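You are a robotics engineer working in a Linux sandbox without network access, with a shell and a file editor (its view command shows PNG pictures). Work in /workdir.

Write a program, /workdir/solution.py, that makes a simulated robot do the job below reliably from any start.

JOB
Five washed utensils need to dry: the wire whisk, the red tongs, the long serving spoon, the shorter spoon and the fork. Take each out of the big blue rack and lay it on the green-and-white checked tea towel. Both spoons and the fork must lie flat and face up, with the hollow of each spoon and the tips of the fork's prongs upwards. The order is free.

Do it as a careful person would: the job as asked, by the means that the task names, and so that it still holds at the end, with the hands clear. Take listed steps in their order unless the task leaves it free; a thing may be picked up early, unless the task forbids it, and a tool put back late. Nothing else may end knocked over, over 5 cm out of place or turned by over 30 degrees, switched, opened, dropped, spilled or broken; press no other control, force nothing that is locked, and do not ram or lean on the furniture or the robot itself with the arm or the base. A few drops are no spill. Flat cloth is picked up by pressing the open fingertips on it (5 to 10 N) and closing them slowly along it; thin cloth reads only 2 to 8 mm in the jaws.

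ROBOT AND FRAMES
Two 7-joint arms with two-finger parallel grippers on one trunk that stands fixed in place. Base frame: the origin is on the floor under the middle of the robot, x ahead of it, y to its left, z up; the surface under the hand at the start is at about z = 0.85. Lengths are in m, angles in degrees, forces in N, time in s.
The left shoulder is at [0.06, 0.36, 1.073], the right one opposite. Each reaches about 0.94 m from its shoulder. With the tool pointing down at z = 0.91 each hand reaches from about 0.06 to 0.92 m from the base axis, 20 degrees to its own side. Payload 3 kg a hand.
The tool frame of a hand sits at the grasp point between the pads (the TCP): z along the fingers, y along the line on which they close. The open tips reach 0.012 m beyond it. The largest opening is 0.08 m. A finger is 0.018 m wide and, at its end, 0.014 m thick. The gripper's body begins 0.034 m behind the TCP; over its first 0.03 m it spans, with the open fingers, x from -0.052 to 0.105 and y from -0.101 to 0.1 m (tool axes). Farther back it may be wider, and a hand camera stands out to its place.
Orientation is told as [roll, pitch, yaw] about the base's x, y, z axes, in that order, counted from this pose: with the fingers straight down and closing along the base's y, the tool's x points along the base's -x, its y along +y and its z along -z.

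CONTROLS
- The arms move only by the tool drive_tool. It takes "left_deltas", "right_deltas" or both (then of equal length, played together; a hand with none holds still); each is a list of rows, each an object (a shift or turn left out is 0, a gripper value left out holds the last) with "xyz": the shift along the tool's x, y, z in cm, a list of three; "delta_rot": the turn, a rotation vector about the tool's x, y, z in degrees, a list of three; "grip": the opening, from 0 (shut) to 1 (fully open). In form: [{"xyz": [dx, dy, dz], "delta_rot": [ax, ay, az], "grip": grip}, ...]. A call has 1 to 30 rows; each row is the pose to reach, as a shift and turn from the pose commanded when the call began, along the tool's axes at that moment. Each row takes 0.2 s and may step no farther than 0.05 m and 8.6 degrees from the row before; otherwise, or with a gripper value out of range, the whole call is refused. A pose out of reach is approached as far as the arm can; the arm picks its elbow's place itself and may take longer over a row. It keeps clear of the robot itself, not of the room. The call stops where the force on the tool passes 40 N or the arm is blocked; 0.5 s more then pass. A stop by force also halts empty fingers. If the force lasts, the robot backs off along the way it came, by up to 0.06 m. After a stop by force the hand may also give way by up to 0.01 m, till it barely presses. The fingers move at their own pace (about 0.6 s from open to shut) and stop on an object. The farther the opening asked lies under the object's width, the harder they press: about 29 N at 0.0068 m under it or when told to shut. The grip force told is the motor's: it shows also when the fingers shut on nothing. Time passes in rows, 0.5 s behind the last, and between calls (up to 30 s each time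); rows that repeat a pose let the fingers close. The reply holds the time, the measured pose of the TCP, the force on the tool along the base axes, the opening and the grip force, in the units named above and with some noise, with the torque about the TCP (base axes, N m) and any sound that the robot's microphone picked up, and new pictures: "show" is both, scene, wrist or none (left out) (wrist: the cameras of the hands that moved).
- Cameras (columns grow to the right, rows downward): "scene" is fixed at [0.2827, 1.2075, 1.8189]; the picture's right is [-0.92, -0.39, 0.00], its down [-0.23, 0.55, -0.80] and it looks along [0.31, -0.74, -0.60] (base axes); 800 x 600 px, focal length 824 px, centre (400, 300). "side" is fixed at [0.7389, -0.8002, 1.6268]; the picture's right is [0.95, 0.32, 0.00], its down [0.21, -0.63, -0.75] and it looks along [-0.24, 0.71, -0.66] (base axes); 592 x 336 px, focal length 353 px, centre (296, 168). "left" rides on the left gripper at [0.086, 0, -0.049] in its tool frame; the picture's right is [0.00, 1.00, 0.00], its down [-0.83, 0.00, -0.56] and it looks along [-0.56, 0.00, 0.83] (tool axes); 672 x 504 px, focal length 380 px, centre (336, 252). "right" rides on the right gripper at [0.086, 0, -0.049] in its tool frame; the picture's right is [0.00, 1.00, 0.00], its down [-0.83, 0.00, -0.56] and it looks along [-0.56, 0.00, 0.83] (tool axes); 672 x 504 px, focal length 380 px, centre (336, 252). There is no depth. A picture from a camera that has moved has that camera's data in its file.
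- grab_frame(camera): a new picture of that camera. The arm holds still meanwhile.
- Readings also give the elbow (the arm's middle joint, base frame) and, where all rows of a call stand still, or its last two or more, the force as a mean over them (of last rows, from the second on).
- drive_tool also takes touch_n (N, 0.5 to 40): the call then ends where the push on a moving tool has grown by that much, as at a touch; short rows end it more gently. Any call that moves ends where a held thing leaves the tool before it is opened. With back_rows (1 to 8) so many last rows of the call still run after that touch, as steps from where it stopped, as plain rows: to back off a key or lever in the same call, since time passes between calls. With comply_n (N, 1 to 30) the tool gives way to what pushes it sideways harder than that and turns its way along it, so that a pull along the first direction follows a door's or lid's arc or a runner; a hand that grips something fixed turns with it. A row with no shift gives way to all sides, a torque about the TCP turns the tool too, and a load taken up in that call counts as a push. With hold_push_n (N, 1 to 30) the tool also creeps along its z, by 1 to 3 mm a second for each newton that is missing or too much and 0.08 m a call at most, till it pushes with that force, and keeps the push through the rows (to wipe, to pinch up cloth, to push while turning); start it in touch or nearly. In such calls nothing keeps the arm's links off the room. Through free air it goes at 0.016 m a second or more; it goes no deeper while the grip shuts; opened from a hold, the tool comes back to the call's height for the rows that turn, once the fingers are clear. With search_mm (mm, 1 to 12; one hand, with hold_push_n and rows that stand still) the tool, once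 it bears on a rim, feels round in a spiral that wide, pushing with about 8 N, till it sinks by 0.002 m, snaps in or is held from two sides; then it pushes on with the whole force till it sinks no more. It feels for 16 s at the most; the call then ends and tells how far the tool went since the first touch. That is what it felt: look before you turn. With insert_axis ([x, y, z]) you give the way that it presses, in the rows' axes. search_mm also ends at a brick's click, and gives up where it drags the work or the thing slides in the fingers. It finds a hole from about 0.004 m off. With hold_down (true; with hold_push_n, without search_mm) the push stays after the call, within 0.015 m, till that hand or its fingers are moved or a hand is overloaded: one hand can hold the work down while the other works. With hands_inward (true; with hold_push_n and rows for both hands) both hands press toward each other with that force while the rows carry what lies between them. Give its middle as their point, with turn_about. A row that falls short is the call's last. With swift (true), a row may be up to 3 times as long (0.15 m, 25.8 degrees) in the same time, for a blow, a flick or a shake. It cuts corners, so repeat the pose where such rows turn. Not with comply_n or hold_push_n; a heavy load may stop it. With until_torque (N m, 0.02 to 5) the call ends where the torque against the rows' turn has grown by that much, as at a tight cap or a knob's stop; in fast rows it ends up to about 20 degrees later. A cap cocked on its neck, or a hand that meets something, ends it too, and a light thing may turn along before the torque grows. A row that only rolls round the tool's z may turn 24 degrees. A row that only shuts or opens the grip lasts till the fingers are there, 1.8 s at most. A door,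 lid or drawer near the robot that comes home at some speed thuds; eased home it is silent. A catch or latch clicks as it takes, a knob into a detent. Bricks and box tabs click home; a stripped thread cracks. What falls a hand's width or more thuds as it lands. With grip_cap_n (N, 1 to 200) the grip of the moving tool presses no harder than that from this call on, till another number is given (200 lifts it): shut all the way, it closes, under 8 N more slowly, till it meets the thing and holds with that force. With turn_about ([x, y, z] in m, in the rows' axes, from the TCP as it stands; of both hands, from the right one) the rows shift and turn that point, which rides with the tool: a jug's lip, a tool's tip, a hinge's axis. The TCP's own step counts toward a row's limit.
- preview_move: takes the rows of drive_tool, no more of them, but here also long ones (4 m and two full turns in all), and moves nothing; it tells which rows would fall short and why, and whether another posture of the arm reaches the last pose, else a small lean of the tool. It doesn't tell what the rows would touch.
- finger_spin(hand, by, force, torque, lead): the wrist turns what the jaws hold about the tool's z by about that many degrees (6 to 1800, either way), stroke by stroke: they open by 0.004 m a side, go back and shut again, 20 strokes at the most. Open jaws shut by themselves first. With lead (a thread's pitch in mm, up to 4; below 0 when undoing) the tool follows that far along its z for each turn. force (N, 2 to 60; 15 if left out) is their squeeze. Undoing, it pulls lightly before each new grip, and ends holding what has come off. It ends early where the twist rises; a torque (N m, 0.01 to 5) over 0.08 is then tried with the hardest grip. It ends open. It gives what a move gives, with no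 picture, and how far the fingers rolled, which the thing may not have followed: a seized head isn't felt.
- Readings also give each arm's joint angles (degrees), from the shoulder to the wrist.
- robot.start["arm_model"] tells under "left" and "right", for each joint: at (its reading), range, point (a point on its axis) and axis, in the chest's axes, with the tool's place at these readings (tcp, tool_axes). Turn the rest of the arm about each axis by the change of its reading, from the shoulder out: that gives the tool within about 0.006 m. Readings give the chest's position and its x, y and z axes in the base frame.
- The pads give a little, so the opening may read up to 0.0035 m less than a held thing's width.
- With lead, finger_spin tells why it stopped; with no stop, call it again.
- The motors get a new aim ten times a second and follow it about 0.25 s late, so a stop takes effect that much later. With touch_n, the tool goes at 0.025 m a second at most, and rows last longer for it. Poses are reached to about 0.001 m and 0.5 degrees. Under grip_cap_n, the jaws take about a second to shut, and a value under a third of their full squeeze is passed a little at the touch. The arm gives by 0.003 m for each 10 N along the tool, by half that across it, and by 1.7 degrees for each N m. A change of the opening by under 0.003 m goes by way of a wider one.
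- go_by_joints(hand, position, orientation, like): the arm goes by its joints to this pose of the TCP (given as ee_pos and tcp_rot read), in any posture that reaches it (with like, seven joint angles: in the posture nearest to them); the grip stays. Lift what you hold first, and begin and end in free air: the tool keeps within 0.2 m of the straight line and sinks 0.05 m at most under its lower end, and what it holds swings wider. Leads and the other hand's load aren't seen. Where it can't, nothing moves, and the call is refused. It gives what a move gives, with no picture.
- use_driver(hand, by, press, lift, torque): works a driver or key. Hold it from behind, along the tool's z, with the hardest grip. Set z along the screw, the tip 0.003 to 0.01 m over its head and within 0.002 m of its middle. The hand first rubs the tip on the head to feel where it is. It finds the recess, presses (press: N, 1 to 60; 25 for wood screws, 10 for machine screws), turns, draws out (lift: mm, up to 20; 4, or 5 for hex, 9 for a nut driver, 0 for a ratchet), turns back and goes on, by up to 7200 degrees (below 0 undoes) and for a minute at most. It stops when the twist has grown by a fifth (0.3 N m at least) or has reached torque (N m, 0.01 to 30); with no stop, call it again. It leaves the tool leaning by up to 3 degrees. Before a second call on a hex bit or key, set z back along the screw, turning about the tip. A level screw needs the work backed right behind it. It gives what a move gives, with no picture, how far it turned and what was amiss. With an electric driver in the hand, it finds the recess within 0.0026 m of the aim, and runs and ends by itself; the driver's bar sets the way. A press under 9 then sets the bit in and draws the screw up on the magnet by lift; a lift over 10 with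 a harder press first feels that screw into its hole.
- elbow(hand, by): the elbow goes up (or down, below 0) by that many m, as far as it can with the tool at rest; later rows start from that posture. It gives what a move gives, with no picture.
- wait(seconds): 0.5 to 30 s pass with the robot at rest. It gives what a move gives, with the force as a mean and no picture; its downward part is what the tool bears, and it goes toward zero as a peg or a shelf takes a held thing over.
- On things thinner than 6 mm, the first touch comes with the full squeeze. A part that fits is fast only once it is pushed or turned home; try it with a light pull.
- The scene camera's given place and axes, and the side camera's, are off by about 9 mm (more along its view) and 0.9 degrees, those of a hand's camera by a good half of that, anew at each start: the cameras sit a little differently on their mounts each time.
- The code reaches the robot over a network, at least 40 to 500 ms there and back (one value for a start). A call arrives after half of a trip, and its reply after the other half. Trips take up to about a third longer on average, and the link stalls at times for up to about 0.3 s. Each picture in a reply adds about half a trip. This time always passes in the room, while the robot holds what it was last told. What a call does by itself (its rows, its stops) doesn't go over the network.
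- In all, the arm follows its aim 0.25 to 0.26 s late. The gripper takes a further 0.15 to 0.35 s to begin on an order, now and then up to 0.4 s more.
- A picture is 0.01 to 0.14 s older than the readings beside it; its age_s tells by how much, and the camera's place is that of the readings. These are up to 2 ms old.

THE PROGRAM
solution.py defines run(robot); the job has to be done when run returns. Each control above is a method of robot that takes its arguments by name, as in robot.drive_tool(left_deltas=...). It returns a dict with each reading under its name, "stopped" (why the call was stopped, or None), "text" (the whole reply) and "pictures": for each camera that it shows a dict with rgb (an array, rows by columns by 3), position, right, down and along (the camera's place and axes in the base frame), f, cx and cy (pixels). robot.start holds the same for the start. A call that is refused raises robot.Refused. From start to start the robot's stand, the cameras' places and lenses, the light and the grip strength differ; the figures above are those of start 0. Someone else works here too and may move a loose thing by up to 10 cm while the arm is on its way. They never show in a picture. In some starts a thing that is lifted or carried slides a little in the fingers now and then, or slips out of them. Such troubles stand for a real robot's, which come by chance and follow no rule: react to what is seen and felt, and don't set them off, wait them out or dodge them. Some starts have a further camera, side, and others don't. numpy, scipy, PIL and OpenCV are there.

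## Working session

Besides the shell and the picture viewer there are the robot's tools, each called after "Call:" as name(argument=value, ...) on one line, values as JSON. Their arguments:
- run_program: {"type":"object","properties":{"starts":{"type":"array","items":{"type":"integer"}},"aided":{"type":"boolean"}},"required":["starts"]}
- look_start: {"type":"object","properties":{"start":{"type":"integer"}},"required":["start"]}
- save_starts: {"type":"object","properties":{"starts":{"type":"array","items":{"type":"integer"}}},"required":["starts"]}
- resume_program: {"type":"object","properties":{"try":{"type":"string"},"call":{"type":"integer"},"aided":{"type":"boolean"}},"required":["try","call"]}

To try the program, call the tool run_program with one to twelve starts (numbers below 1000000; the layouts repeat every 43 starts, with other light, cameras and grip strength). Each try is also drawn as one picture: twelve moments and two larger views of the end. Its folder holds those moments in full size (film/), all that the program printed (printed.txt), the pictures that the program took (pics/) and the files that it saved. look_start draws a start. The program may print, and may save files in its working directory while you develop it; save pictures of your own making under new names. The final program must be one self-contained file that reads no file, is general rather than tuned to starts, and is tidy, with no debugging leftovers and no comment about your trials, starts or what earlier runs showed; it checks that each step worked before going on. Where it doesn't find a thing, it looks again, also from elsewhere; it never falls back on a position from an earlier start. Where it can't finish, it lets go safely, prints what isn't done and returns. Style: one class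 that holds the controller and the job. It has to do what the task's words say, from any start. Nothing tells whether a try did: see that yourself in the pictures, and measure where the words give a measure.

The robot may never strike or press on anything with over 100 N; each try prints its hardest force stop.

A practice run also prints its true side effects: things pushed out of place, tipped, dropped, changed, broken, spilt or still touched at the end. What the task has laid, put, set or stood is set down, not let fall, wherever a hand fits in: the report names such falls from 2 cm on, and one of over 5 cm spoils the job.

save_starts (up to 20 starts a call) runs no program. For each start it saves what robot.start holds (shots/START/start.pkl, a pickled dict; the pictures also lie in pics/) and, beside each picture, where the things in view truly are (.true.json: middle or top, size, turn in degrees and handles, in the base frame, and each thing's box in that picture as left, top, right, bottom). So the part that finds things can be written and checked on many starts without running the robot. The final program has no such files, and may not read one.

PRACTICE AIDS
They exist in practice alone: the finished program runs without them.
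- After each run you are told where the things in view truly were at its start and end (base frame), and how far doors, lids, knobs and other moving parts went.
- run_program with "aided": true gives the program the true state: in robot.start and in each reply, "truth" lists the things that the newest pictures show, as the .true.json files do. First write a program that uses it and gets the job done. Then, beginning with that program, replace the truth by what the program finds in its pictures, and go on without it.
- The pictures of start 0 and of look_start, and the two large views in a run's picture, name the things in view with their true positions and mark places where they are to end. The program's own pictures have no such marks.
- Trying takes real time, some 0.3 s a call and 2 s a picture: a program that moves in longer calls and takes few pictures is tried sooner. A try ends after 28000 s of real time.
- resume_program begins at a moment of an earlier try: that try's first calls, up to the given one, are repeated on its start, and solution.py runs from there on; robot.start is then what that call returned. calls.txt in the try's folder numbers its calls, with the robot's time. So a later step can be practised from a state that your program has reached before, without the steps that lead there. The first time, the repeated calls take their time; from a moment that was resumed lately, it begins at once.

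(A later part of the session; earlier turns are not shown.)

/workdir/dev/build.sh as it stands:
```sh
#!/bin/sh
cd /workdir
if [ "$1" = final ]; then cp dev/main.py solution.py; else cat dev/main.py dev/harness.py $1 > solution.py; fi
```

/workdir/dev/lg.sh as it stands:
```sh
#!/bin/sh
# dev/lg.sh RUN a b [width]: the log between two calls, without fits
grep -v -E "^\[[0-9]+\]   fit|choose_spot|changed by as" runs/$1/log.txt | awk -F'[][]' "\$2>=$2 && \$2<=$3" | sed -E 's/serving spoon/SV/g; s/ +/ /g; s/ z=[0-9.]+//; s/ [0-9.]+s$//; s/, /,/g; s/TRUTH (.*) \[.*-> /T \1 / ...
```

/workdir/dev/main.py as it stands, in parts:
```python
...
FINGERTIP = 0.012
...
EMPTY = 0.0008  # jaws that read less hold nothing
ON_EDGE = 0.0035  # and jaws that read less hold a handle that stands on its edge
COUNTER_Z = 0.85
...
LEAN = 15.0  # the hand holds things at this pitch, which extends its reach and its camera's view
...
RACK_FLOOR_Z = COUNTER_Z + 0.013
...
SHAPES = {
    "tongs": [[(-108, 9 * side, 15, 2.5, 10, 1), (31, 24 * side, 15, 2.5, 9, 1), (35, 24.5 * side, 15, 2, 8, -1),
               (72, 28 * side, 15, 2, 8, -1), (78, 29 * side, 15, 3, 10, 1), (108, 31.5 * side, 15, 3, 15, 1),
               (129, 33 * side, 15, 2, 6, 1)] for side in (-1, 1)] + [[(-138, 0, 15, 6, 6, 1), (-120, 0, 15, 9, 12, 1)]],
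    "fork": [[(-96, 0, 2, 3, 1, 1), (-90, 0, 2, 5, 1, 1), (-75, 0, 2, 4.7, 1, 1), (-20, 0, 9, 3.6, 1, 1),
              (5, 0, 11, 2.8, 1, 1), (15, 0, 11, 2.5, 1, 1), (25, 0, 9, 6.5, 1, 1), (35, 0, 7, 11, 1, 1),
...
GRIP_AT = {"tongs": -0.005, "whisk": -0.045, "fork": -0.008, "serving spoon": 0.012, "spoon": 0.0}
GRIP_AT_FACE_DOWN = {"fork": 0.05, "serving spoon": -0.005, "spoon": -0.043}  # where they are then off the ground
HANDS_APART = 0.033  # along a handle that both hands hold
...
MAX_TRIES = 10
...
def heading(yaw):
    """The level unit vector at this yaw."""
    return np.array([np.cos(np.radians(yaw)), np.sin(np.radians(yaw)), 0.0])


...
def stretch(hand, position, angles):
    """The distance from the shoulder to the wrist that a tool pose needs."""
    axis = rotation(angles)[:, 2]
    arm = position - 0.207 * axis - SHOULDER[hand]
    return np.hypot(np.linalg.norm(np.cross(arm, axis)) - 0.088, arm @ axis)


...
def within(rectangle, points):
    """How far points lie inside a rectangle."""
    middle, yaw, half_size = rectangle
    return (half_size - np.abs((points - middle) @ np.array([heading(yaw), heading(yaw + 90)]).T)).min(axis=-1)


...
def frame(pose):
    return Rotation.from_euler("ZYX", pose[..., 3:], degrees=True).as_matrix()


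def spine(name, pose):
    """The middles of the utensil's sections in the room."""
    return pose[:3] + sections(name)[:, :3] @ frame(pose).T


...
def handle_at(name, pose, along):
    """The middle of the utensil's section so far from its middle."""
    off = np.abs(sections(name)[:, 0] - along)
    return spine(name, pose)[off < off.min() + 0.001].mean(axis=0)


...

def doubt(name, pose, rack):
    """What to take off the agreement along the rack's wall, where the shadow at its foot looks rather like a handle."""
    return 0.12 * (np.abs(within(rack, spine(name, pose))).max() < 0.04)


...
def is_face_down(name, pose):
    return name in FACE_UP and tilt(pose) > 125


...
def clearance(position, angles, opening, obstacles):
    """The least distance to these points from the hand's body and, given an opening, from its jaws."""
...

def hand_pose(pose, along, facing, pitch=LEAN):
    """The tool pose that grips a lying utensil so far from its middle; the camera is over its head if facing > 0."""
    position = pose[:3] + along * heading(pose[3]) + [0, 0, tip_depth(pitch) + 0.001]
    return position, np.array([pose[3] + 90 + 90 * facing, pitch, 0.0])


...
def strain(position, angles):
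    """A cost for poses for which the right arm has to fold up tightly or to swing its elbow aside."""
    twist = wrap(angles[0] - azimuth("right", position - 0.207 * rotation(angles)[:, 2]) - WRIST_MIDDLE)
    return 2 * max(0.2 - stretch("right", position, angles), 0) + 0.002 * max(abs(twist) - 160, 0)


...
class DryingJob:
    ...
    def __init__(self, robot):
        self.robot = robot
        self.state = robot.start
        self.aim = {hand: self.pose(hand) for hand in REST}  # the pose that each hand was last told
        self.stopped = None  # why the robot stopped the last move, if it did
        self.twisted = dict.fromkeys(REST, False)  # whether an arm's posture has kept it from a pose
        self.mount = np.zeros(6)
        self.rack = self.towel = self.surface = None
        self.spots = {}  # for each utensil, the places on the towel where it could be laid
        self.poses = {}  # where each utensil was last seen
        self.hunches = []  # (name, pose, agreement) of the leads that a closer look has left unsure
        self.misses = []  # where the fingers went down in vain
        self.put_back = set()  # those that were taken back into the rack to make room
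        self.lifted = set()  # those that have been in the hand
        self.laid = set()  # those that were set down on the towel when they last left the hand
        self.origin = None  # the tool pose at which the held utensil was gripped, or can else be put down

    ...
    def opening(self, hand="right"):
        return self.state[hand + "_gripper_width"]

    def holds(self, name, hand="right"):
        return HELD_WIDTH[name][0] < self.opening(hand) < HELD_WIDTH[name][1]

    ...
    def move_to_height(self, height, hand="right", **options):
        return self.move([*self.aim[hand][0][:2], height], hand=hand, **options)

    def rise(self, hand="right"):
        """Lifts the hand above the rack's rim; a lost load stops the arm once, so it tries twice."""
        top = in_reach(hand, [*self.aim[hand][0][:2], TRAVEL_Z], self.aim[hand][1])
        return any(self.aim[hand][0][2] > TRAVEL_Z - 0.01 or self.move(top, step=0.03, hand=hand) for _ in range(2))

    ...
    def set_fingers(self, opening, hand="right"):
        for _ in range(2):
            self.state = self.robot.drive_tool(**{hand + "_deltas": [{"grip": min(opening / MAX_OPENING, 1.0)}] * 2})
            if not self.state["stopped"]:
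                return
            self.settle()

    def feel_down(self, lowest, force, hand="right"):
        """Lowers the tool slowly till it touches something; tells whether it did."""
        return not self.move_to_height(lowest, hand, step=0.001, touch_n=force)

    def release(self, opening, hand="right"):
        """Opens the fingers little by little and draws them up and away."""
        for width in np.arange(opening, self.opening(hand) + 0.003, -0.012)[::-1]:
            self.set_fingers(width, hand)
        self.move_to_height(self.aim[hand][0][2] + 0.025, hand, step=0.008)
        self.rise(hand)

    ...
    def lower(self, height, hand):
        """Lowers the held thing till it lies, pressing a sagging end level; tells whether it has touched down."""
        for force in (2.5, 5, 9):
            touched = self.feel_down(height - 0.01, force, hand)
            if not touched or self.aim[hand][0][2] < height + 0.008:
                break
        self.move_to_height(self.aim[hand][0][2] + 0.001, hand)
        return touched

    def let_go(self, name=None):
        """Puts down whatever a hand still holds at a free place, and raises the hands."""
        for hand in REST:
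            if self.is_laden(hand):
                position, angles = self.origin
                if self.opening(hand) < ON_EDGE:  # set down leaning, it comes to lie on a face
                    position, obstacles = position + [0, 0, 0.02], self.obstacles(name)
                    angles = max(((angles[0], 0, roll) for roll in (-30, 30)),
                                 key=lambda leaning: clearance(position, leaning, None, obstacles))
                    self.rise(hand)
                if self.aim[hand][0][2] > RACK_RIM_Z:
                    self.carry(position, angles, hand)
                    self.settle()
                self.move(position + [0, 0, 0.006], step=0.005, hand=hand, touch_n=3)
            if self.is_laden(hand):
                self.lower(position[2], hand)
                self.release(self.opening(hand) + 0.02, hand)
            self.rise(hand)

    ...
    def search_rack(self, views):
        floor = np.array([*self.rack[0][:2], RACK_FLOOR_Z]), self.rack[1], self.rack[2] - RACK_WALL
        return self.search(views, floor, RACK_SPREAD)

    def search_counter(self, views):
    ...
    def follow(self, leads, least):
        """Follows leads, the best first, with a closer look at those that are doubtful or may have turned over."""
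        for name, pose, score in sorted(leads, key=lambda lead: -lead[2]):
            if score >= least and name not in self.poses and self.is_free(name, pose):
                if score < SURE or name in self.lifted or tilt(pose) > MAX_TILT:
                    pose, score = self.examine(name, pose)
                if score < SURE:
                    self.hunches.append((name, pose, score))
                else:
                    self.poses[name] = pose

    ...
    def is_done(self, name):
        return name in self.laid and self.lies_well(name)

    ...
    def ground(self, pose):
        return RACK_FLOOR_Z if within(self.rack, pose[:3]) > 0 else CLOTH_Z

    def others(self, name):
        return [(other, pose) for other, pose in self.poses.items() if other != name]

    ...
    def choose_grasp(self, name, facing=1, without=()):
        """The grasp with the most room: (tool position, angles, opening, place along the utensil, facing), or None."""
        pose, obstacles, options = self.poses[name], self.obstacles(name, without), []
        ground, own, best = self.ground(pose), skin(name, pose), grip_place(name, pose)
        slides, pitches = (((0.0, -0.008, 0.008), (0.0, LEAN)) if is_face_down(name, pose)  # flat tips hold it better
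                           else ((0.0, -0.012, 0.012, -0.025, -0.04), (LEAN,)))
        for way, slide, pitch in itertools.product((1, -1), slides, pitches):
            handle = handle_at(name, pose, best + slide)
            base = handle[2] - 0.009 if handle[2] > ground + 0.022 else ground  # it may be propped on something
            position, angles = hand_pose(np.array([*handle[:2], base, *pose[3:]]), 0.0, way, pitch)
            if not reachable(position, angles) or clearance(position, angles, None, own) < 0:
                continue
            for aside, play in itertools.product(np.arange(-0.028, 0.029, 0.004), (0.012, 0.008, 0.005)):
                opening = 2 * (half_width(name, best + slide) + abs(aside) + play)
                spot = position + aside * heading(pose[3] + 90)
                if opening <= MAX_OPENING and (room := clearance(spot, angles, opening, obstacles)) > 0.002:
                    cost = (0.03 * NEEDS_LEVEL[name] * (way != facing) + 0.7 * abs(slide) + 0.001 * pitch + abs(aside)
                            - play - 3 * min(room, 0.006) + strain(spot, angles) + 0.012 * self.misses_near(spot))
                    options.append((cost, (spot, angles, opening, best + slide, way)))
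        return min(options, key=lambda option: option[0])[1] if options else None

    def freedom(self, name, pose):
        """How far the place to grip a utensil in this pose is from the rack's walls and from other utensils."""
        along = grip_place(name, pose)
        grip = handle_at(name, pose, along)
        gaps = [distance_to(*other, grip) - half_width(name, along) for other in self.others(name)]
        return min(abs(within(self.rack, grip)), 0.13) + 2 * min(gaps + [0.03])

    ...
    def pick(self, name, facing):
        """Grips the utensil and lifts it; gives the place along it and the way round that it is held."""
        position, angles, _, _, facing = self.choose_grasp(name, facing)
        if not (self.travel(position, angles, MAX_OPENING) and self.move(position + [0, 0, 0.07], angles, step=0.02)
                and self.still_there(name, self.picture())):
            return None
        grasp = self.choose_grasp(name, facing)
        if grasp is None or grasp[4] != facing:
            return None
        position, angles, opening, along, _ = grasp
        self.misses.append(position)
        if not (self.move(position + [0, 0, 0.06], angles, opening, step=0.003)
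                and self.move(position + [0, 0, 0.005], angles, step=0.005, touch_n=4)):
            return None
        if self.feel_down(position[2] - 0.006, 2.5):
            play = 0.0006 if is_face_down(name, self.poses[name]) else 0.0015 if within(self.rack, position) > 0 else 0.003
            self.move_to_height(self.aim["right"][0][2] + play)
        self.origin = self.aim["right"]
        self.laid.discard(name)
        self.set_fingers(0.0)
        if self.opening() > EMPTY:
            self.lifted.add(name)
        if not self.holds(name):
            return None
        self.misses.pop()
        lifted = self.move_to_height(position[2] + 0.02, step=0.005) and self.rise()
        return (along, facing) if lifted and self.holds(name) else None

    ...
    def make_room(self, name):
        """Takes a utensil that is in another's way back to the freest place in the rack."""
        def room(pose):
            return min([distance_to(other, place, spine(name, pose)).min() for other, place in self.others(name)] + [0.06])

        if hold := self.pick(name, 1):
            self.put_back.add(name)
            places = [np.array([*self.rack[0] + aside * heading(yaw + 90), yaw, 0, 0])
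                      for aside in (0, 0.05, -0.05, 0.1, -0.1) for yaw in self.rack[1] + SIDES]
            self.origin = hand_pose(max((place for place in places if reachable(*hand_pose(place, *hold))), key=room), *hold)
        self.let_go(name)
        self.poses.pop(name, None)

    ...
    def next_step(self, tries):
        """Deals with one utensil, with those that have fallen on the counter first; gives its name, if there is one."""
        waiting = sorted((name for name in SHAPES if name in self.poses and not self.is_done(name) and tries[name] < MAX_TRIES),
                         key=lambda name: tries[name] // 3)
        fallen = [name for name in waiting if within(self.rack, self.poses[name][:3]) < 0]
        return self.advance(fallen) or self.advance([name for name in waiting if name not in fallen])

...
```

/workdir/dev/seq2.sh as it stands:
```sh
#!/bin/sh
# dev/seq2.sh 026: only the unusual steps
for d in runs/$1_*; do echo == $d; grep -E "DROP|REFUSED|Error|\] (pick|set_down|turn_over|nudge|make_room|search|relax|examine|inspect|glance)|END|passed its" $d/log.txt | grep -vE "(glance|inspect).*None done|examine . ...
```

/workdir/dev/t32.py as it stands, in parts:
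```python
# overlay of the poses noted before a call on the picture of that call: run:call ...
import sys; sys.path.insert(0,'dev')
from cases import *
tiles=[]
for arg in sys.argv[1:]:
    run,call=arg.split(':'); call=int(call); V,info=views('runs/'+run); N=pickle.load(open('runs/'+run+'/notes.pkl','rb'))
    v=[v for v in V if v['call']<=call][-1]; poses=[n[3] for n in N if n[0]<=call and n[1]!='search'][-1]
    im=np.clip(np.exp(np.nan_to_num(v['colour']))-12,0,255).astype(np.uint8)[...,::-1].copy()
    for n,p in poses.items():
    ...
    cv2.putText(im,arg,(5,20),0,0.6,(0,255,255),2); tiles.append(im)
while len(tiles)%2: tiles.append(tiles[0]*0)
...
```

View /workdir/dev/v.png

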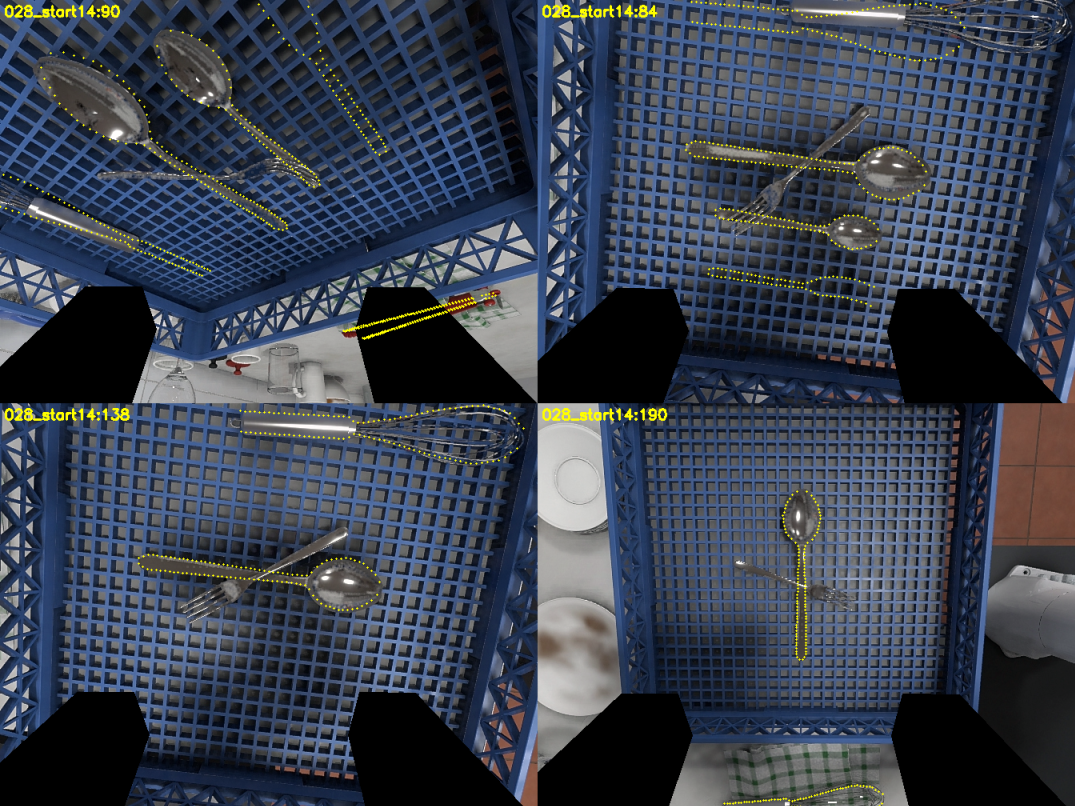

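```bash
cd /workdir; python3 - <<'E'
import re
p='dev/main.py'; s=open(p).read()
def rep(a,b):
    global s
    assert s.count(a)==1,(s.count(a),a); s=s.replace(a,b)
rep('''GRIP_AT_FACE_DOWN =''','''GRIP_SLIDE = {"tongs": (-0.04, 0.015), "whisk": (-0.04, 0.015), "fork": (-0.065, 0.015),  # how far off that may be
              "serving spoon": (-0.04, 0.025), "spoon": (-0.05, 0.015)}
GRIP_AT_FACE_DOWN =''')
rep('''def hand_pose(pose, along''','''def grip_slides(name, pose, ground):
    """The shifts from the best place to grip at which the utensil is still balanced and off the ground."""
    if is_face_down(name, pose):
        return 0.0, -0.008, 0.008
    least, most = GRIP_SLIDE[name]
    return [slide for slide in 0.0122 * np.arange(-5, 3) if least < slide < most
            and (abs(slide) < 0.015 or handle_at(name, pose, GRIP_AT[name] + slide)[2] > ground + 0.005)]


def hand_pose(pose, along''')
rep('''        slides, pitches = (((0.0, -0.008, 0.008), (0.0, LEAN)) if is_face_down(name, pose)  # flat tips hold it better
                           else ((0.0, -0.012, 0.012, -0.025, -0.04), (LEAN,)))
        for way, slide, pitch in itertools.product((1, -1), slides, pitches):
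''','''        pitches = (0.0, LEAN) if is_face_down(name, pose) else (LEAN,)  # flat fingertips reach lower
        for way, slide, pitch in itertools.product((1, -1), grip_slides(name, pose, ground), pitches):
''')
rep("return 2 * max(0.2 - stretch(","return 4 * max(0.2 - stretch(")
rep("touched = self.feel_down(height - 0.01, force, hand)","touched = self.feel_down(COUNTER_Z + FINGERTIP - 0.003, force, hand)")
rep('''                if self.opening(hand) < ON_EDGE:  # set down leaning, it comes to lie on a face
                    position, obstacles = position + [0, 0, 0.02], self.obstacles(name)
                    angles = max(((angles[0], 0, roll) for roll in (-30, 30)),
                                 key=lambda leaning: clearance(position, leaning, None, obstacles))
                    self.rise(hand)
''','''                if self.opening(hand) < ON_EDGE and name in self.poses:
                    position, angles = self.leaning_pose(name, position + [0, 0, 0.02], angles[0])
                    self.rise(hand)
''')
rep('''    def freedom(self, name, pose):''','''    def leaning_pose(self, name, position, yaw):
        """The tool pose from which a utensil that has rolled onto its edge rolls back, or else onto its face."""
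        back, obstacles = np.copysign(30, frame(self.poses[name])[:, 2] @ heading(yaw + 90)), self.obstacles(name)
        return position, max((yaw, 0, back), (yaw, 0, -back),
                             key=lambda angles: min(clearance(position, angles, None, obstacles), 0.002))

    def freedom(self, name, pose):''')
rep('''        if self.feel_down(position[2] - 0.006, 2.5):
            play = 0.0006 if is_face_down(name, self.poses[name]) else 0.0015 if within(self.rack, position) > 0 else 0.003
            self.move_to_height(self.aim["right"][0][2] + play)
        self.origin = self.aim["right"]
        self.laid.discard(name)
        self.set_fingers(0.0)
        if self.opening() > EMPTY:
            self.lifted.add(name)
        if not self.holds(name):
            return None
''','''        if self.feel_down(position[2] - 0.006, 2.5):
            pose = self.poses[name]
            play = 0.0006 if is_face_down(name, pose) else 0.0015 if within(self.rack, position) > 0 else 0.003
            self.move_to_height(max(self.aim["right"][0][2] + play, handle_at(name, pose, along)[2] - 0.004))
        self.origin = self.aim["right"]
        self.laid.discard(name)
        self.handled.add(name)
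        self.set_fingers(0.0)
        if self.opening() < EMPTY:  # it may be caught behind the pads
            self.release(opening)
        if not self.holds(name):
            return None
''')
rep("self.lifted = set()  # those that have been in the hand","self.handled = set()  # those that the fingers have closed on, which may have turned them over")
rep("name in self.lifted or","name in self.handled or")
rep('''            places = [np.array([*self.rack[0] + aside * heading(yaw + 90), yaw, 0, 0])
''','''            floor = np.array([*self.rack[0][:2], RACK_FLOOR_Z])
            places = [np.array([*floor + aside * heading(yaw + 90), yaw, 0, 0])
''')
rep('''def doubt(name, pose, rack):''','''def lies_under(name, pose, other, other_pose):
    """Whether the other utensil crosses above this one."""
    offsets = (spine(other, other_pose)[:, None] - spine(name, pose)).reshape(-1, 3)
    nearest = offsets[np.argmin(np.linalg.norm(offsets[:, :2], axis=1))]
    return np.linalg.norm(nearest[:2]) < 0.005 and nearest[2] > 0


def doubt(name, pose, rack):''')
rep('''        waiting = sorted((name for name in SHAPES if name in self.poses and not self.is_done(name) and tries[name] < MAX_TRIES),
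                         key=lambda name: tries[name] // 3)
''','''        def rank(name):
            return tries[name] // 3 + 2 * any(lies_under(name, self.poses[name], *other) for other in self.others(name))

        waiting = sorted((name for name in SHAPES
                          if name in self.poses and not self.is_done(name) and tries[name] < MAX_TRIES), key=rank)
''')
open(p,'w').write(s)
E
cat dev/exp12.py; OMP_NUM_THREADS=1 timeout 500 python3 dev/t36.py main 120 | tail -8 | cut -c1-300
```

```text
# practice: let utensils fall at a random place on their real way, and let the program recover
def _run(robot):
    LIMIT[0] = 1500
    job = DryingJob(robot); rnd = np.random.default_rng(int(robot.start['right_ee_pos'][0] * 1e4) + SEED); left = [None]; tried = set()
    take_over = job.take_over; drive = robot.drive_tool
    def taking(name, *a):
        if name not in tried and rnd.random() < CHANCE[name]: left[0] = int(rnd.integers(2, 30)); log('DROP', name, left[0])
        tried.add(name); out = take_over(name, *a); left[0] = None
        return out
    def driving(**kw):
        rows = kw.get('right_deltas')
        if left[0] is not None and rows and 'touch_n' not in kw:
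            if left[0] < len(rows):
                kw['right_deltas'] = rows[:left[0]] + [dict(rows[min(left[0] + k, len(rows) - 1)], grip=0.5) for k in range(3)]; left[0] = None
                out = drive(**kw); out['stopped'] = 'dropped on purpose'; return out
            left[0] -= len(rows)
        return drive(**kw)
    job.take_over = taking; robot.drive_tool = driving
    job.run()
SEED = 1
CHANCE = {'tongs': 0.3, 'fork': 0.5, 'serving spoon': 0.6, 'whisk': 0.4, 'spoon': 0.7}
36 2 tongs [  0.002   0.159   0.875 200.058   0.      0.   ] Tfo Twh Tse Tsp Nto Tto 
42 1 tongs [-0.03   0.189  0.863 -1.958  0.     0.   ] Tfo Tse Twh Tsp Nto Tto 
47 2 spoon [  0.042   0.365   0.882 200.578  -7.    180.   ] Rto Psp Nsp Nsp Nsp Rse Tsp 
56 2 tongs [ -0.02    0.166   0.875 204.602   0.      0.   ] Tfo Twh Tse Tsp Nto Tto 
65 0 tongs [  0.007   0.157   0.875 174.395   0.      0.   ] Tfo Tsp Tse Twh Nto Tto 
0 stuck {'T': 69, 'N T': 15, 'R T': 6, 'R N T': 6, 'T N T': 5, 'T T N T': 2, 'R N N T': 1, 'T T T N': 4, 'N N T': 2, 'N N N T': 1, 'R R N T': 1, 'T T T T': 4, 'R P N N': 1, 'R N R T': 1, 'P N T': 1, 'N P T': 1} 209
```

```bash
cd /workdir; sed -i 's/^SEED = 1/SEED = 2/; s/LIMIT\[0\] = 1500/LIMIT[0] = 2200/' dev/exp12.py; cp dev/main.py dev/main_v10.py; sh dev/build.sh dev/exp12.py
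```

```text
(no output)
```

Call:
run_program(starts=[5,14,18,24,27,31,35,42], aided=true)

```text
start 5: the program ran to its end; ended at 668 s after 311 calls; force stops 0; side effects: dessert spoon was dropped, not set down; fork was dropped, not set down; picture: runs/030_start5/film.png
truly, at the start (base frame, m): whisk middle [0.63, -0.43, 0.89], turned -90.0 degrees; checked tea towel middle [0.474, 0.05, 0.858]; tongs middle [0.575, -0.425, 0.878], turned -90.0 degrees; serving spoon middle [0.49, -0.43, 0.874], turned -90.0 degrees; spoon middle [0.42, -0.43, 0.872], turned -90.0 degrees; fork middle [0.35, -0.43, 0.874], turned -90.0 degrees; blue cup rack middle [0.49, -0.45, 0.901], turned -90.0 degrees; tumbler middle [0.79, 0.1, 0.896], turned -90.0 degrees; espresso cup middle [0.78, -0.05, 0.878], turned -110.0 degrees
truly, at the end (base frame, m): whisk middle [0.482, -0.09, 0.877], turned -174.0 degrees; checked tea towel middle [0.475, 0.044, 0.855]; tongs middle [0.462, 0.069, 0.867], turned 7.0 degrees; serving spoon middle [0.475, -0.042, 0.862], turned 5.0 degrees; spoon middle [0.424, 0.196, 0.861], turned 2.0 degrees; fork middle [0.489, 0.166, 0.863], turned 3.0 degrees; blue cup rack middle [0.49, -0.45, 0.901], turned -90.0 degrees; tea-stained mug middle [0.562, 0.61, 0.897], turned 85.0 degrees
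truly, parts that move: middle bench drawer slides from 0 (shut) to 400 (open) mm: 0 at the start, 0 to 0 on the way, 0 at the end; right bench drawer slides from 0 (shut) to 400 (open) mm: 0 at the start, 0 to 0 on the way, 0 at the end; left bench drawer slides from 0 (shut) to 400 (open) mm: 0 at the start, 0 to 0 on the way, 0 at the end
All five utensils lie on the towel.

start 14: the program did not end by itself; ended at 2204 s after 757 calls; force stops 0; side effects: dish towel was pushed out of place; picture: runs/030_start14/film.png
truly, at the start (base frame, m): whisk middle [0.63, -0.43, 0.89], turned -90.0 degrees; checked tea towel middle [0.474, 0.05, 0.858]; tongs middle [0.575, -0.425, 0.878], turned -90.0 degrees; serving spoon middle [0.49, -0.43, 0.874], turned -90.0 degrees; spoon middle [0.42, -0.43, 0.872], turned -90.0 degrees; fork middle [0.35, -0.43, 0.874], turned -90.0 degrees; blue cup rack middle [0.49, -0.45, 0.901], turned -90.0 degrees; tumbler middle [0.79, 0.1, 0.896], turned -90.0 degrees; espresso cup middle [0.78, -0.05, 0.878], turned -110.0 degrees; mug middle [0.83, 0.252, 0.897], turned -90.0 degrees
truly, at the end (base frame, m): whisk middle [0.63, -0.43, 0.89], turned -90.0 degrees; checked tea towel middle [0.477, -0.032, 0.871]; tongs middle [0.431, -0.014, 0.869], turned 17.0 degrees; serving spoon middle [0.418, -0.003, 0.873], turned 18.0 degrees; spoon middle [0.42, -0.43, 0.872], turned -90.0 degrees; fork middle [0.518, -0.076, 0.88], turned -132.0 degrees; blue cup rack middle [0.49, -0.45, 0.901], turned -90.0 degrees; tea-stained mug middle [0.562, 0.61, 0.897], turned 85.0 degrees; saucer middle [0.825, -0.576, 0.879], turned -89.0 degrees; saucer middle [0.825, -0.575, 0.872], turned -78.0 degrees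; saucer middle [0.825, -0.575, 0.866], turned -93.0 degrees; saucer middle [0.825, -0.575, 0.86], turned -75.0 degrees
truly, parts that move: middle bench drawer slides from 0 (shut) to 400 (open) mm: 0 at the start, 0 to 0 on the way, 0 at the end; right bench drawer slides from 0 (shut) to 400 (open) mm: 0 at the start, 0 to 0 on the way, 0 at the end; spray bottle trigger turns from 0 (shut) to 20 (open) degrees: -0 at the start, -0 to -0 on the way, -0 at the end
Traceback (most recent call last):
  File "solution.py", line 1414, in run
    try: _run(rec)
         ~~~~^^^^^
  File "solution.py", line 1441, in _run
    job.run()
    ~~~~~~~^^
  File "solution.py", line 1338, in run
    self.work()
    ~~~~~~~~~^^
  File "solution.py", line 1388, in inner
    try: out = fn(*a, **k)
               ~~^^^^^^^^^
  File "solution.py", line 1331, in work
    self.survey()
    ~~~~~~~~~~~^^
  File "solution.py", line 900, in survey
    in_rack = self.search_rack(self.view_rack(self.rack[0], turn))
                               ~~~~~~~~~~~~~~^^^^^^^^^^^^^^^^^^^^
  File "solution.py", line 815, in view_rack
    views = [self.look(floor, [0, 0, 0.34] - 0.19 * heading(turn), turn),
             ~~~~~~~~~^^^^^^^^^^^^^^^^^^^^^^^^^^^^^^^^^^^^^^^^^^^^^^^^^^
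  File "solution.py", line 778, in look
    self.travel(*self.viewpoint(target, offset, yaw), MAX_OPENING)
    ~~~~~~~~~~~^^^^^^^^^^^^^^^^^^^^^^^^^^^^^^^^^^^^^^^^^^^^^^^^^^^
  File "solution.py", line 695, in travel
    arrived = not self.twisted[hand] and self.move(above, angles, opening, hand=hand)
                                         ~~~~~~~~~^^^^^^^^^^^^^^^^^^^^^^^^^^^^^^^^^^^
  File "solution.py", line 648, in move
    self.state = self.robot.drive_tool(**{hand + "_deltas": rows}, **options)
                 ~~~~~~~~~~~~~~~~~~~~~^^^^^^^^^^^^^^^^^^^^^^^^^^^^^^^^^^^^^^^
  File "solution.py", line 1439, in driving
    return drive(**kw)
  File "solution.py", line 1379, in call
    if out.get('clock', 0) > LIMIT[0]: raise KeyboardInterrupt('practice run too long')
                                       ^^^^^^^^^^^^^^^^^^^^^^^^^^^^^^^^^^^^^^^^^^^^^^^^
KeyboardInterrupt: practice run too long

start 18: the program ran to its end; ended at 967 s after 412 calls; force stops 0; side effects: serving spoon was dropped, not set down; whisk was dropped, not set down; fork was dropped, not set down; dessert spoon was dropped, not set down; picture: runs/030_start18/film.png
truly, at the start (base frame, m): whisk middle [0.68, -0.28, 0.89], turned -90.0 degrees; checked tea towel middle [0.524, 0.2, 0.858]; tongs middle [0.625, -0.275, 0.878], turned -90.0 degrees; serving spoon middle [0.54, -0.28, 0.874], turned -90.0 degrees; spoon middle [0.47, -0.28, 0.872], turned -90.0 degrees; fork middle [0.4, -0.28, 0.874], turned -90.0 degrees; blue cup rack middle [0.54, -0.3, 0.901], turned -90.0 degrees; saucer middle [0.875, -0.426, 0.879], turned -89.0 degrees; saucer middle [0.875, -0.425, 0.872], turned -78.0 degrees; saucer middle [0.875, -0.425, 0.866], turned -93.0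 degrees; saucer middle [0.875, -0.425, 0.86], turned -75.0 degrees; right bench drawer middle [0.468, -0.283, 0.713], slid to 0.0 (shut 0.0, open 0.4); spray bottle trigger middle [1.02, -0.333, 1.075], turned to -0.0 degrees (shut 0.0, open 20.0)
truly, at the end (base frame, m): whisk middle [0.53, 0.052, 0.871], turned -179.0 degrees; checked tea towel middle [0.524, 0.197, 0.856]; tongs middle [0.514, 0.22, 0.867], turned 6.0 degrees; serving spoon middle [0.528, 0.106, 0.863], turned 6.0 degrees; spoon middle [0.478, 0.313, 0.86], turned -174.0 degrees; fork middle [0.468, 0.35, 0.863], turned 6.0 degrees; blue cup rack middle [0.54, -0.3, 0.901], turned -90.0 degrees
truly, parts that move: right bench drawer slides from 0 (shut) to 400 (open) mm: 0 at the start, 0 to 0 on the way, 0 at the end; spray bottle trigger turns from 0 (shut) to 20 (open) degrees: -0 at the start, -0 to -0 on the way, -0 at the end; middle bench drawer slides from 0 (shut) to 400 (open) mm: 0 at the start, 0 to 0 on the way, 0 at the end; left bench drawer slides from 0 (shut) to 400 (open) mm: 0 at the start, 0 to 0 on the way, 0 at the end
All five utensils lie on the towel.

start 24: the program ran to its end; ended at 594 s after 288 calls; force stops 0; side effects: fork was dropped, not set down; dessert spoon was dropped, not set down; picture: runs/030_start24/film.png
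truly, at the start (base frame, m): whisk middle [0.63, -0.48, 0.89], turned -90.0 degrees; checked tea towel middle [0.474, 0.0, 0.858]; tongs middle [0.575, -0.475, 0.878], turned -90.0 degrees; serving spoon middle [0.49, -0.48, 0.874], turned -90.0 degrees; spoon middle [0.42, -0.48, 0.872], turned -90.0 degrees; fork middle [0.35, -0.48, 0.874], turned -90.0 degrees; blue cup rack middle [0.49, -0.5, 0.901], turned -90.0 degrees; wine glass middle [0.84, -0.21, 0.952], turned -90.0 degrees
truly, at the end (base frame, m): whisk middle [0.48, -0.142, 0.877], turned -175.0 degrees; checked tea towel middle [0.474, -0.002, 0.855]; tongs middle [0.459, 0.018, 0.867], turned 6.0 degrees; serving spoon middle [0.45, 0.154, 0.862], turned 5.0 degrees; spoon middle [0.435, 0.114, 0.861], turned -175.0 degrees; fork middle [0.457, -0.092, 0.863], turned -176.0 degrees; blue cup rack middle [0.49, -0.5, 0.901], turned -90.0 degrees; tea-stained mug middle [0.562, 0.56, 0.897], turned 85.0 degrees
truly, parts that move: middle bench drawer slides from 0 (shut) to 400 (open) mm: 0 at the start, 0 to 0 on the way, 0 at the end; right bench drawer slides from 0 (shut) to 400 (open) mm: 0 at the start, 0 to 0 on the way, 0 at the end; spray bottle trigger turns from 0 (shut) to 20 (open) degrees: -0 at the start, -0 to -0 on the way, -0 at the end; left bench drawer slides from 0 (shut) to 400 (open) mm: 0 at the start, 0 to 0 on the way, 0 at the end
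All five utensils lie on the towel.

start 27: the program ran to its end; ended at 807 s after 407 calls; force stops 0; side effects: none; picture: runs/030_start27/film.png
truly, at the start (base frame, m): whisk middle [0.58, -0.48, 0.89], turned -90.0 degrees; checked tea towel middle [0.424, 0.0, 0.858]; tongs middle [0.525, -0.475, 0.878], turned -90.0 degrees; serving spoon middle [0.44, -0.48, 0.874], turned -90.0 degrees; spoon middle [0.37, -0.48, 0.872], turned -90.0 degrees; fork middle [0.3, -0.48, 0.874], turned -90.0 degrees; tumbler middle [0.74, 0.05, 0.896], turned -90.0 degrees; blue cup rack middle [0.44, -0.5, 0.901], turned -90.0 degrees; mug middle [0.78, 0.202, 0.897], turned -90.0 degrees; espresso cup middle [0.73, -0.1, 0.878], turned -110.0 degrees; milk pan middle [0.58, 0.44, 0.899], turned 90.0 degrees; wine glass middle [0.79, -0.21, 0.952], turned -90.0 degrees; side plate middle [0.86, -0.06, 1.52], turned -113.0 degrees; side plate middle [0.86, -0.06, 1.526], turned -69.0 degrees; red sink plug middle [0.91, 0.07, 0.866], turned -90.0 degrees; side plate middle [0.86, -0.06, 1.532], turned -88.0 degrees
truly, at the end (base frame, m): whisk middle [0.441, -0.141, 0.877], turned -175.0 degrees; checked tea towel middle [0.423, 0.002, 0.855]; tongs middle [0.416, 0.026, 0.867], turned 7.0 degrees; serving spoon middle [0.399, 0.158, 0.862], turned 7.0 degrees; spoon middle [0.379, 0.12, 0.861], turned -177.0 degrees; fork middle [0.411, -0.095, 0.863], turned -175.0 degrees; blue cup rack middle [0.44, -0.5, 0.901], turned -90.0 degrees; tea-stained mug middle [0.512, 0.56, 0.897], turned 85.0 degrees
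truly, parts that move: middle bench drawer slides from 0 (shut) to 400 (open) mm: 0 at the start, 0 to 0 on the way, 0 at the end; right bench drawer slides from 0 (shut) to 400 (open) mm: 0 at the start, 0 to 0 on the way, 0 at the end; spray bottle trigger turns from 0 (shut) to 20 (open) degrees: -0 at the start, -0 to -0 on the way, -0 at the end; left bench drawer slides from 0 (shut) to 400 (open) mm: 0 at the start, 0 to 0 on the way, 0 at the end
All five utensils lie on the towel.

start 31: the program ran to its end; ended at 625 s after 307 calls; force stops 0; side effects: none; picture: runs/030_start31/film.png
truly, at the start (base frame, m): whisk middle [0.63, -0.33, 0.89], turned -90.0 degrees; checked tea towel middle [0.474, 0.15, 0.858]; tongs middle [0.575, -0.325, 0.878], turned -90.0 degrees; serving spoon middle [0.49, -0.33, 0.874], turned -90.0 degrees; spoon middle [0.42, -0.33, 0.872], turned -90.0 degrees; fork middle [0.35, -0.33, 0.874], turned -90.0 degrees; blue cup rack middle [0.49, -0.35, 0.901], turned -90.0 degrees; tumbler middle [0.79, 0.2, 0.896], turned -90.0 degrees; espresso cup middle [0.78, 0.05, 0.878], turned -110.0 degrees; saucer middle [0.825, -0.476, 0.879], turned -89.0 degrees; saucer middle [0.825, -0.475, 0.872], turned -78.0 degrees; mug middle [0.83, 0.352, 0.897], turned -90.0 degrees; saucer middle [0.825, -0.475, 0.866], turned -93.0 degrees; spray bottle trigger middle [0.97, -0.383, 1.075], turned to -0.0 degrees (shut 0.0, open 20.0); saucer middle [0.825, -0.475, 0.86], turned -75.0 degrees; wine glass middle [0.84, -0.06, 0.952], turned -90.0 degrees
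truly, at the end (base frame, m): whisk middle [0.49, 0.01, 0.877], turned -174.0 degrees; checked tea towel middle [0.473, 0.152, 0.856]; tongs middle [0.48, 0.179, 0.867], turned 7.0 degrees; serving spoon middle [0.481, 0.06, 0.862], turned 7.0 degrees; spoon middle [0.422, 0.299, 0.861], turned 7.0 degrees; fork middle [0.425, 0.262, 0.863], turned -173.0 degrees; blue cup rack middle [0.49, -0.35, 0.901], turned -90.0 degrees
truly, parts that move: spray bottle trigger turns from 0 (shut) to 20 (open) degrees: -0 at the start, -0 to -0 on the way, -0 at the end; middle bench drawer slides from 0 (shut) to 400 (open) mm: 0 at the start, 0 to 0 on the way, 0 at the end; right bench drawer slides from 0 (shut) to 400 (open) mm: 0 at the start, 0 to 0 on the way, 0 at the end
All five utensils lie on the towel.

start 35: the program ran to its end; ended at 1014 s after 443 calls; force stops 0; side effects: tongs was dropped, not set down; dessert spoon was dropped, not set down; serving spoon was dropped, not set down; picture: runs/030_start35/film.png
truly, at the start (base frame, m): whisk middle [0.63, -0.43, 0.89], turned -90.0 degrees; checked tea towel middle [0.474, 0.05, 0.858]; tongs middle [0.575, -0.425, 0.878], turned -90.0 degrees; serving spoon middle [0.49, -0.43, 0.874], turned -90.0 degrees; spoon middle [0.42, -0.43, 0.872], turned -90.0 degrees; fork middle [0.35, -0.43, 0.874], turned -90.0 degrees; blue cup rack middle [0.49, -0.45, 0.901], turned -90.0 degrees; tumbler middle [0.79, 0.1, 0.896], turned -90.0 degrees; espresso cup middle [0.78, -0.05, 0.878], turned -110.0 degrees; mug middle [0.83, 0.252, 0.897], turned -90.0 degrees; milk pan middle [0.63, 0.49, 0.899], turned 90.0 degrees; wine glass middle [0.84, -0.16, 0.952], turned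 -90.0 degrees
truly, at the end (base frame, m): whisk middle [0.484, -0.087, 0.877], turned -172.0 degrees; checked tea towel middle [0.473, 0.051, 0.855]; tongs middle [0.472, 0.054, 0.867], turned -172.0 degrees; serving spoon middle [0.442, 0.202, 0.863], turned 6.0 degrees; spoon middle [0.425, 0.161, 0.86], turned -174.0 degrees; fork middle [0.512, -0.039, 0.863], turned 7.0 degrees; blue cup rack middle [0.49, -0.452, 0.901], turned -90.0 degrees; tea-stained mug middle [0.562, 0.61, 0.897], turned 85.0 degrees
truly, parts that move: middle bench drawer slides from 0 (shut) to 400 (open) mm: 0 at the start, 0 to 0 on the way, 0 at the end; right bench drawer slides from 0 (shut) to 400 (open) mm: 0 at the start, 0 to 0 on the way, 0 at the end; spray bottle trigger turns from 0 (shut) to 20 (open) degrees: -0 at the start, -0 to -0 on the way, -0 at the end; left bench drawer slides from 0 (shut) to 400 (open) mm: 0 at the start, 0 to 0 on the way, 0 at the end
All five utensils lie on the towel.

start 42: the program ran to its end; ended at 798 s after 348 calls; force stops 0; side effects: dessert spoon was dropped, not set down; whisk was dropped, not set down; picture: runs/030_start42/film.png
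truly, at the start (base frame, m): whisk middle [0.63, -0.43, 0.89], turned -90.0 degrees; checked tea towel middle [0.474, 0.05, 0.858]; tongs middle [0.575, -0.425, 0.878], turned -90.0 degrees; serving spoon middle [0.49, -0.43, 0.874], turned -90.0 degrees; spoon middle [0.42, -0.43, 0.872], turned -90.0 degrees; fork middle [0.35, -0.43, 0.874], turned -90.0 degrees; blue cup rack middle [0.49, -0.45, 0.901], turned -90.0 degrees; tumbler middle [0.79, 0.1, 0.896], turned -90.0 degrees; mug middle [0.83, 0.252, 0.897], turned -90.0 degrees; espresso cup middle [0.78, -0.05, 0.878], turned -110.0 degrees; side plate middle [0.91, -0.01, 1.52], turned -113.0 degrees; side plate middle [0.91, -0.01, 1.526], turned -69.0 degrees; side plate middle [0.91, -0.01, 1.532], turned -88.0 degrees; side plate middle [0.91, -0.01, 1.539], turned -115.0 degrees
truly, at the end (base frame, m): whisk middle [0.493, -0.078, 0.872], turned 0.0 degrees; checked tea towel middle [0.472, 0.052, 0.856]; tongs middle [0.463, 0.073, 0.867], turned 6.0 degrees; serving spoon middle [0.442, 0.202, 0.863], turned 6.0 degrees; spoon middle [0.423, 0.156, 0.86], turned -174.0 degrees; fork middle [0.435, -0.034, 0.862], turned -162.0 degrees; blue cup rack middle [0.49, -0.45, 0.901], turned -90.0 degrees; tea-stained mug middle [0.562, 0.61, 0.897], turned 85.0 degrees
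truly, parts that move: middle bench drawer slides from 0 (shut) to 400 (open) mm: 0 at the start, 0 to 0 on the way, 0 at the end; right bench drawer slides from 0 (shut) to 400 (open) mm: 0 at the start, 0 to 0 on the way, 0 at the end; spray bottle trigger turns from 0 (shut) to 20 (open) degrees: -0 at the start, -0 to -0 on the way, -0 at the end
All five utensils lie on the towel.
```

```bash
cd /workdir; sh dev/seq2.sh 030 2600 60 | grep -A1 start14 | tail -1; grep -E "TRUTH checked" runs/030_start14/log.txt | cut -c1-120 | head -20
```

```text
100 DROP SV 26;111 search SV:0.52;126 examine SV 0.77 tilt 163/147;138 pick fork 1 w000;139 make_room fork w000;145 search fork:0.51;205 pick fork 1 w299;205 make_room fork w299;211 search fork:0.68 spoon:0.69;220 examine spoon 0.66 tilt 148/0 FALSE;227 relax right w800;236 examine fork 0.77 tilt 6/0 FALSE;243 nudge SV 0.105 False w000;250 search fork:0.51 SV:0.53;265 examine SV 0.79 tilt 159/151;276 examine fork 0.62 tilt 7/0;286 examine fork 0.56 tilt 61/0 FALSE;292 search fork:0.49;298 search fork:0.72;307 examine fork 0.52 tilt 0/0;317 examine fork 0.67 tilt 15/0 FALSE;324 pick SV 1 w353;331 search fork:0.48 SV:0.58;347 examine fork 0.58 tilt 23/1;356 examine SV 0.73 tilt 162/151;366 examine fork 0.59 tilt 151/1 FALSE;372 search fork:0.49;378 search fork:0.68;387 examine fork 0.45 tilt 7/1;397 examine fork 0.55 tilt 166/1 FALSE;407 pick fork -1 w027;421 search fork:0.48;427 search fork:0.75;437 examine fork 0.65 tilt 21/18 FALSE;447 examine fork 0.33 tilt 3/18 FALSE;453 search fork:0.45;459 search fork:0.67;468 examine fork 0.59 tilt 12/18 FALSE;478 examine fork 0.53 tilt 160/18 FALSE;485 pick fork -1 w224;492 search fork:0.53;498 search fork:0.75;508 examine fork 0.61 tilt 13/18 FALSE;518 examine fork 0.34 tilt 5/18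 FALSE;524 search fork:0.47;530 search fork:0.69;539 examine fork 0.61 tilt 15/18 FALSE;546 relax right w796;554 relax right w796;561 REFUSED go_by_joints it found no way there; nothing move;562 relax right w796;566 examine fork 0.31 tilt 176/18 FALSE;578 pick fork -1 w000;585 search fork:0.44;591 search fork:0.74;601 examine fork 0.64 tilt 19/17 FALSE;611 examine fork 0.33 tilt 78/17 FALSE;618 search fork:0.46;624 search fork:0.69;633 examine fork 0.57 tilt 11/17 FALSE;644 examine fork 0.29 tilt 10/17 FALSE;651 pick fork -1 w298;658 search fork:0.52;664 search fork:0.75;674 examine fork 0.65 tilt 163/17 FALSE;683 examine fork 0.59 tilt 150/17 FALSE;689 search fork:0.49;695 search fork:0.69;704 examine fork 0.58 tilt 11/17 FALSE;714 examine fork 0.52 tilt 4/17 FALSE;721 pick fork -1 w344;728 search fork:0.46;734 search fork:0.74;744 examine fork 0.65 tilt 165/17 FALSE;754 examine fork 0.35 tilt 81/17 FALSE;756 END clock 2204.1 cpu 753 {'tongs': 178, 'fork': 17, 'SV';
[242]   TRUTH checked tea towel [0.474, 0.048, 0.855] 0 -> [0.462, 0.018, 0.855] 0 tilt 0
[408]   TRUTH checked tea towel [0.462, 0.017, 0.855] 0 -> [0.459, -0.016, 0.876] 0 tilt 0
[409]   TRUTH checked tea towel [0.459, -0.016, 0.876] 0 -> [0.458, -0.04, 0.932] 0 tilt 0
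[410]   TRUTH checked tea towel [0.458, -0.04, 0.932] 0 -> [0.477, -0.031, 0.873] 0 tilt 0
```

```bash
cd /workdir; sh dev/lg.sh 030_start14 95 245 140 | grep -v -E "SHORT|STOP"; python3 dev/t32.py 030_start14:120 030_start14:126 030_start14:230 030_start14:259 && python3 -c "
import cv2; im=cv2.imread('/workdir/dev/v.png'); cv2.imwrite('/workdir/dev/v.png', cv2.resize(im,None,fx=0.9,fy=0.9,interpolation=cv2.INTER_AREA))"
```

```text
[100] pick (SV 1) -> (0.012 1) w=0.0084
[100] DROP SV 26
[104] T SV [0.452,0.057,0.876] 6.0 tilt 147
[105] T tongs [0.465,0.062,0.867] 7.0 tilt 2
[105] T SV [0.454,0.05,0.876] 5.0 tilt 147
[111] search SV:0.52 whisk:0.93 spoon:0.96 | {SV:[0.401,-0.4031,0.8963,275.5,19.,-16.4] whisk:[0.63,-0.4303,0.8647,270.6,-0.4,0.] spoon:[0.4
[117] search SV:0.80 | {SV:[0.4512,0.0497,0.8875,8.5,1.3,181.9]}
[126] examine SV 0.77 tilt 163/147 | [0.4512,0.0497,0.8875,8.5,1.3,181.9] [0.4548,0.0459,0.8878,6.7,1.9,197.1]
[134] T tongs [0.468,0.051,0.867] 11.0 tilt 0
[134] T SV [0.457,0.037,0.876] 9.0 tilt 147
[138] pick (fork 1) -> None w=0.0000
[139] make_room (fork) -> None w=0.0000
[145] search fork:0.51 whisk:0.96 spoon:0.96 | {fork:[0.2624,-0.4951,0.8761,270.4,-5.6,180.] whisk:[0.6304,-0.4279,0.8641,270.6,-0.7,0.] spo
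[151] search fork:0.98 | {fork:[0.4661,-0.0441,0.8523,186.3,0.,1.3]}
[161] examine fork 0.89 tilt 1/0 | [0.4661,-0.0441,0.8523,186.3,0.,1.3] [0.4666,-0.0442,0.8528,186.3,0.4,1.]
[173] pick (fork -1) -> (-0.008 -1) w=0.0064
[185] set_down (fork right) -> True w=0.0185
[188] glance (fork) -> None done
[205] pick (fork 1) -> None w=0.0299
[205] make_room (fork) -> None w=0.0299
[211] search fork:0.68 whisk:0.95 spoon:0.69 | {fork:[0.4227,-0.4314,0.8637,271.6,0.2,0.] whisk:[0.6304,-0.4285,0.8636,270.8,0.,0.] spoon:[0
[220] examine spoon 0.66 tilt 148/0 FALSE | [0.6484,-0.4535,0.8772,101.7,-9.1,180.] [0.6406,-0.4296,0.8999,98.3,0.8,212.4]
[227] relax (right) -> None w=0.0800
[236] examine fork 0.77 tilt 6/0 FALSE | [0.4227,-0.4314,0.8637,271.6,0.2,0.] [0.4204,-0.4438,0.8672,269.8,-3.1,-5.1]
[236] choose_nudge (SV) -> ([0.367,0.059,0.893] [96.658,-12.,0.] 0.105 False) w=0.0800
[242] T checked tea towel [0.462,0.018,0.855] 0 tilt 0
[242] T tongs [0.461,0.009,0.867] 35.0 tilt 0
[242] T SV [0.461,-0.013,0.875] 35.0 tilt 151
[242] T fork [0.476,-0.065,0.863] -161.0 tilt 0
[243] nudge (SV 0.105 False) -> None w=0.0000
```

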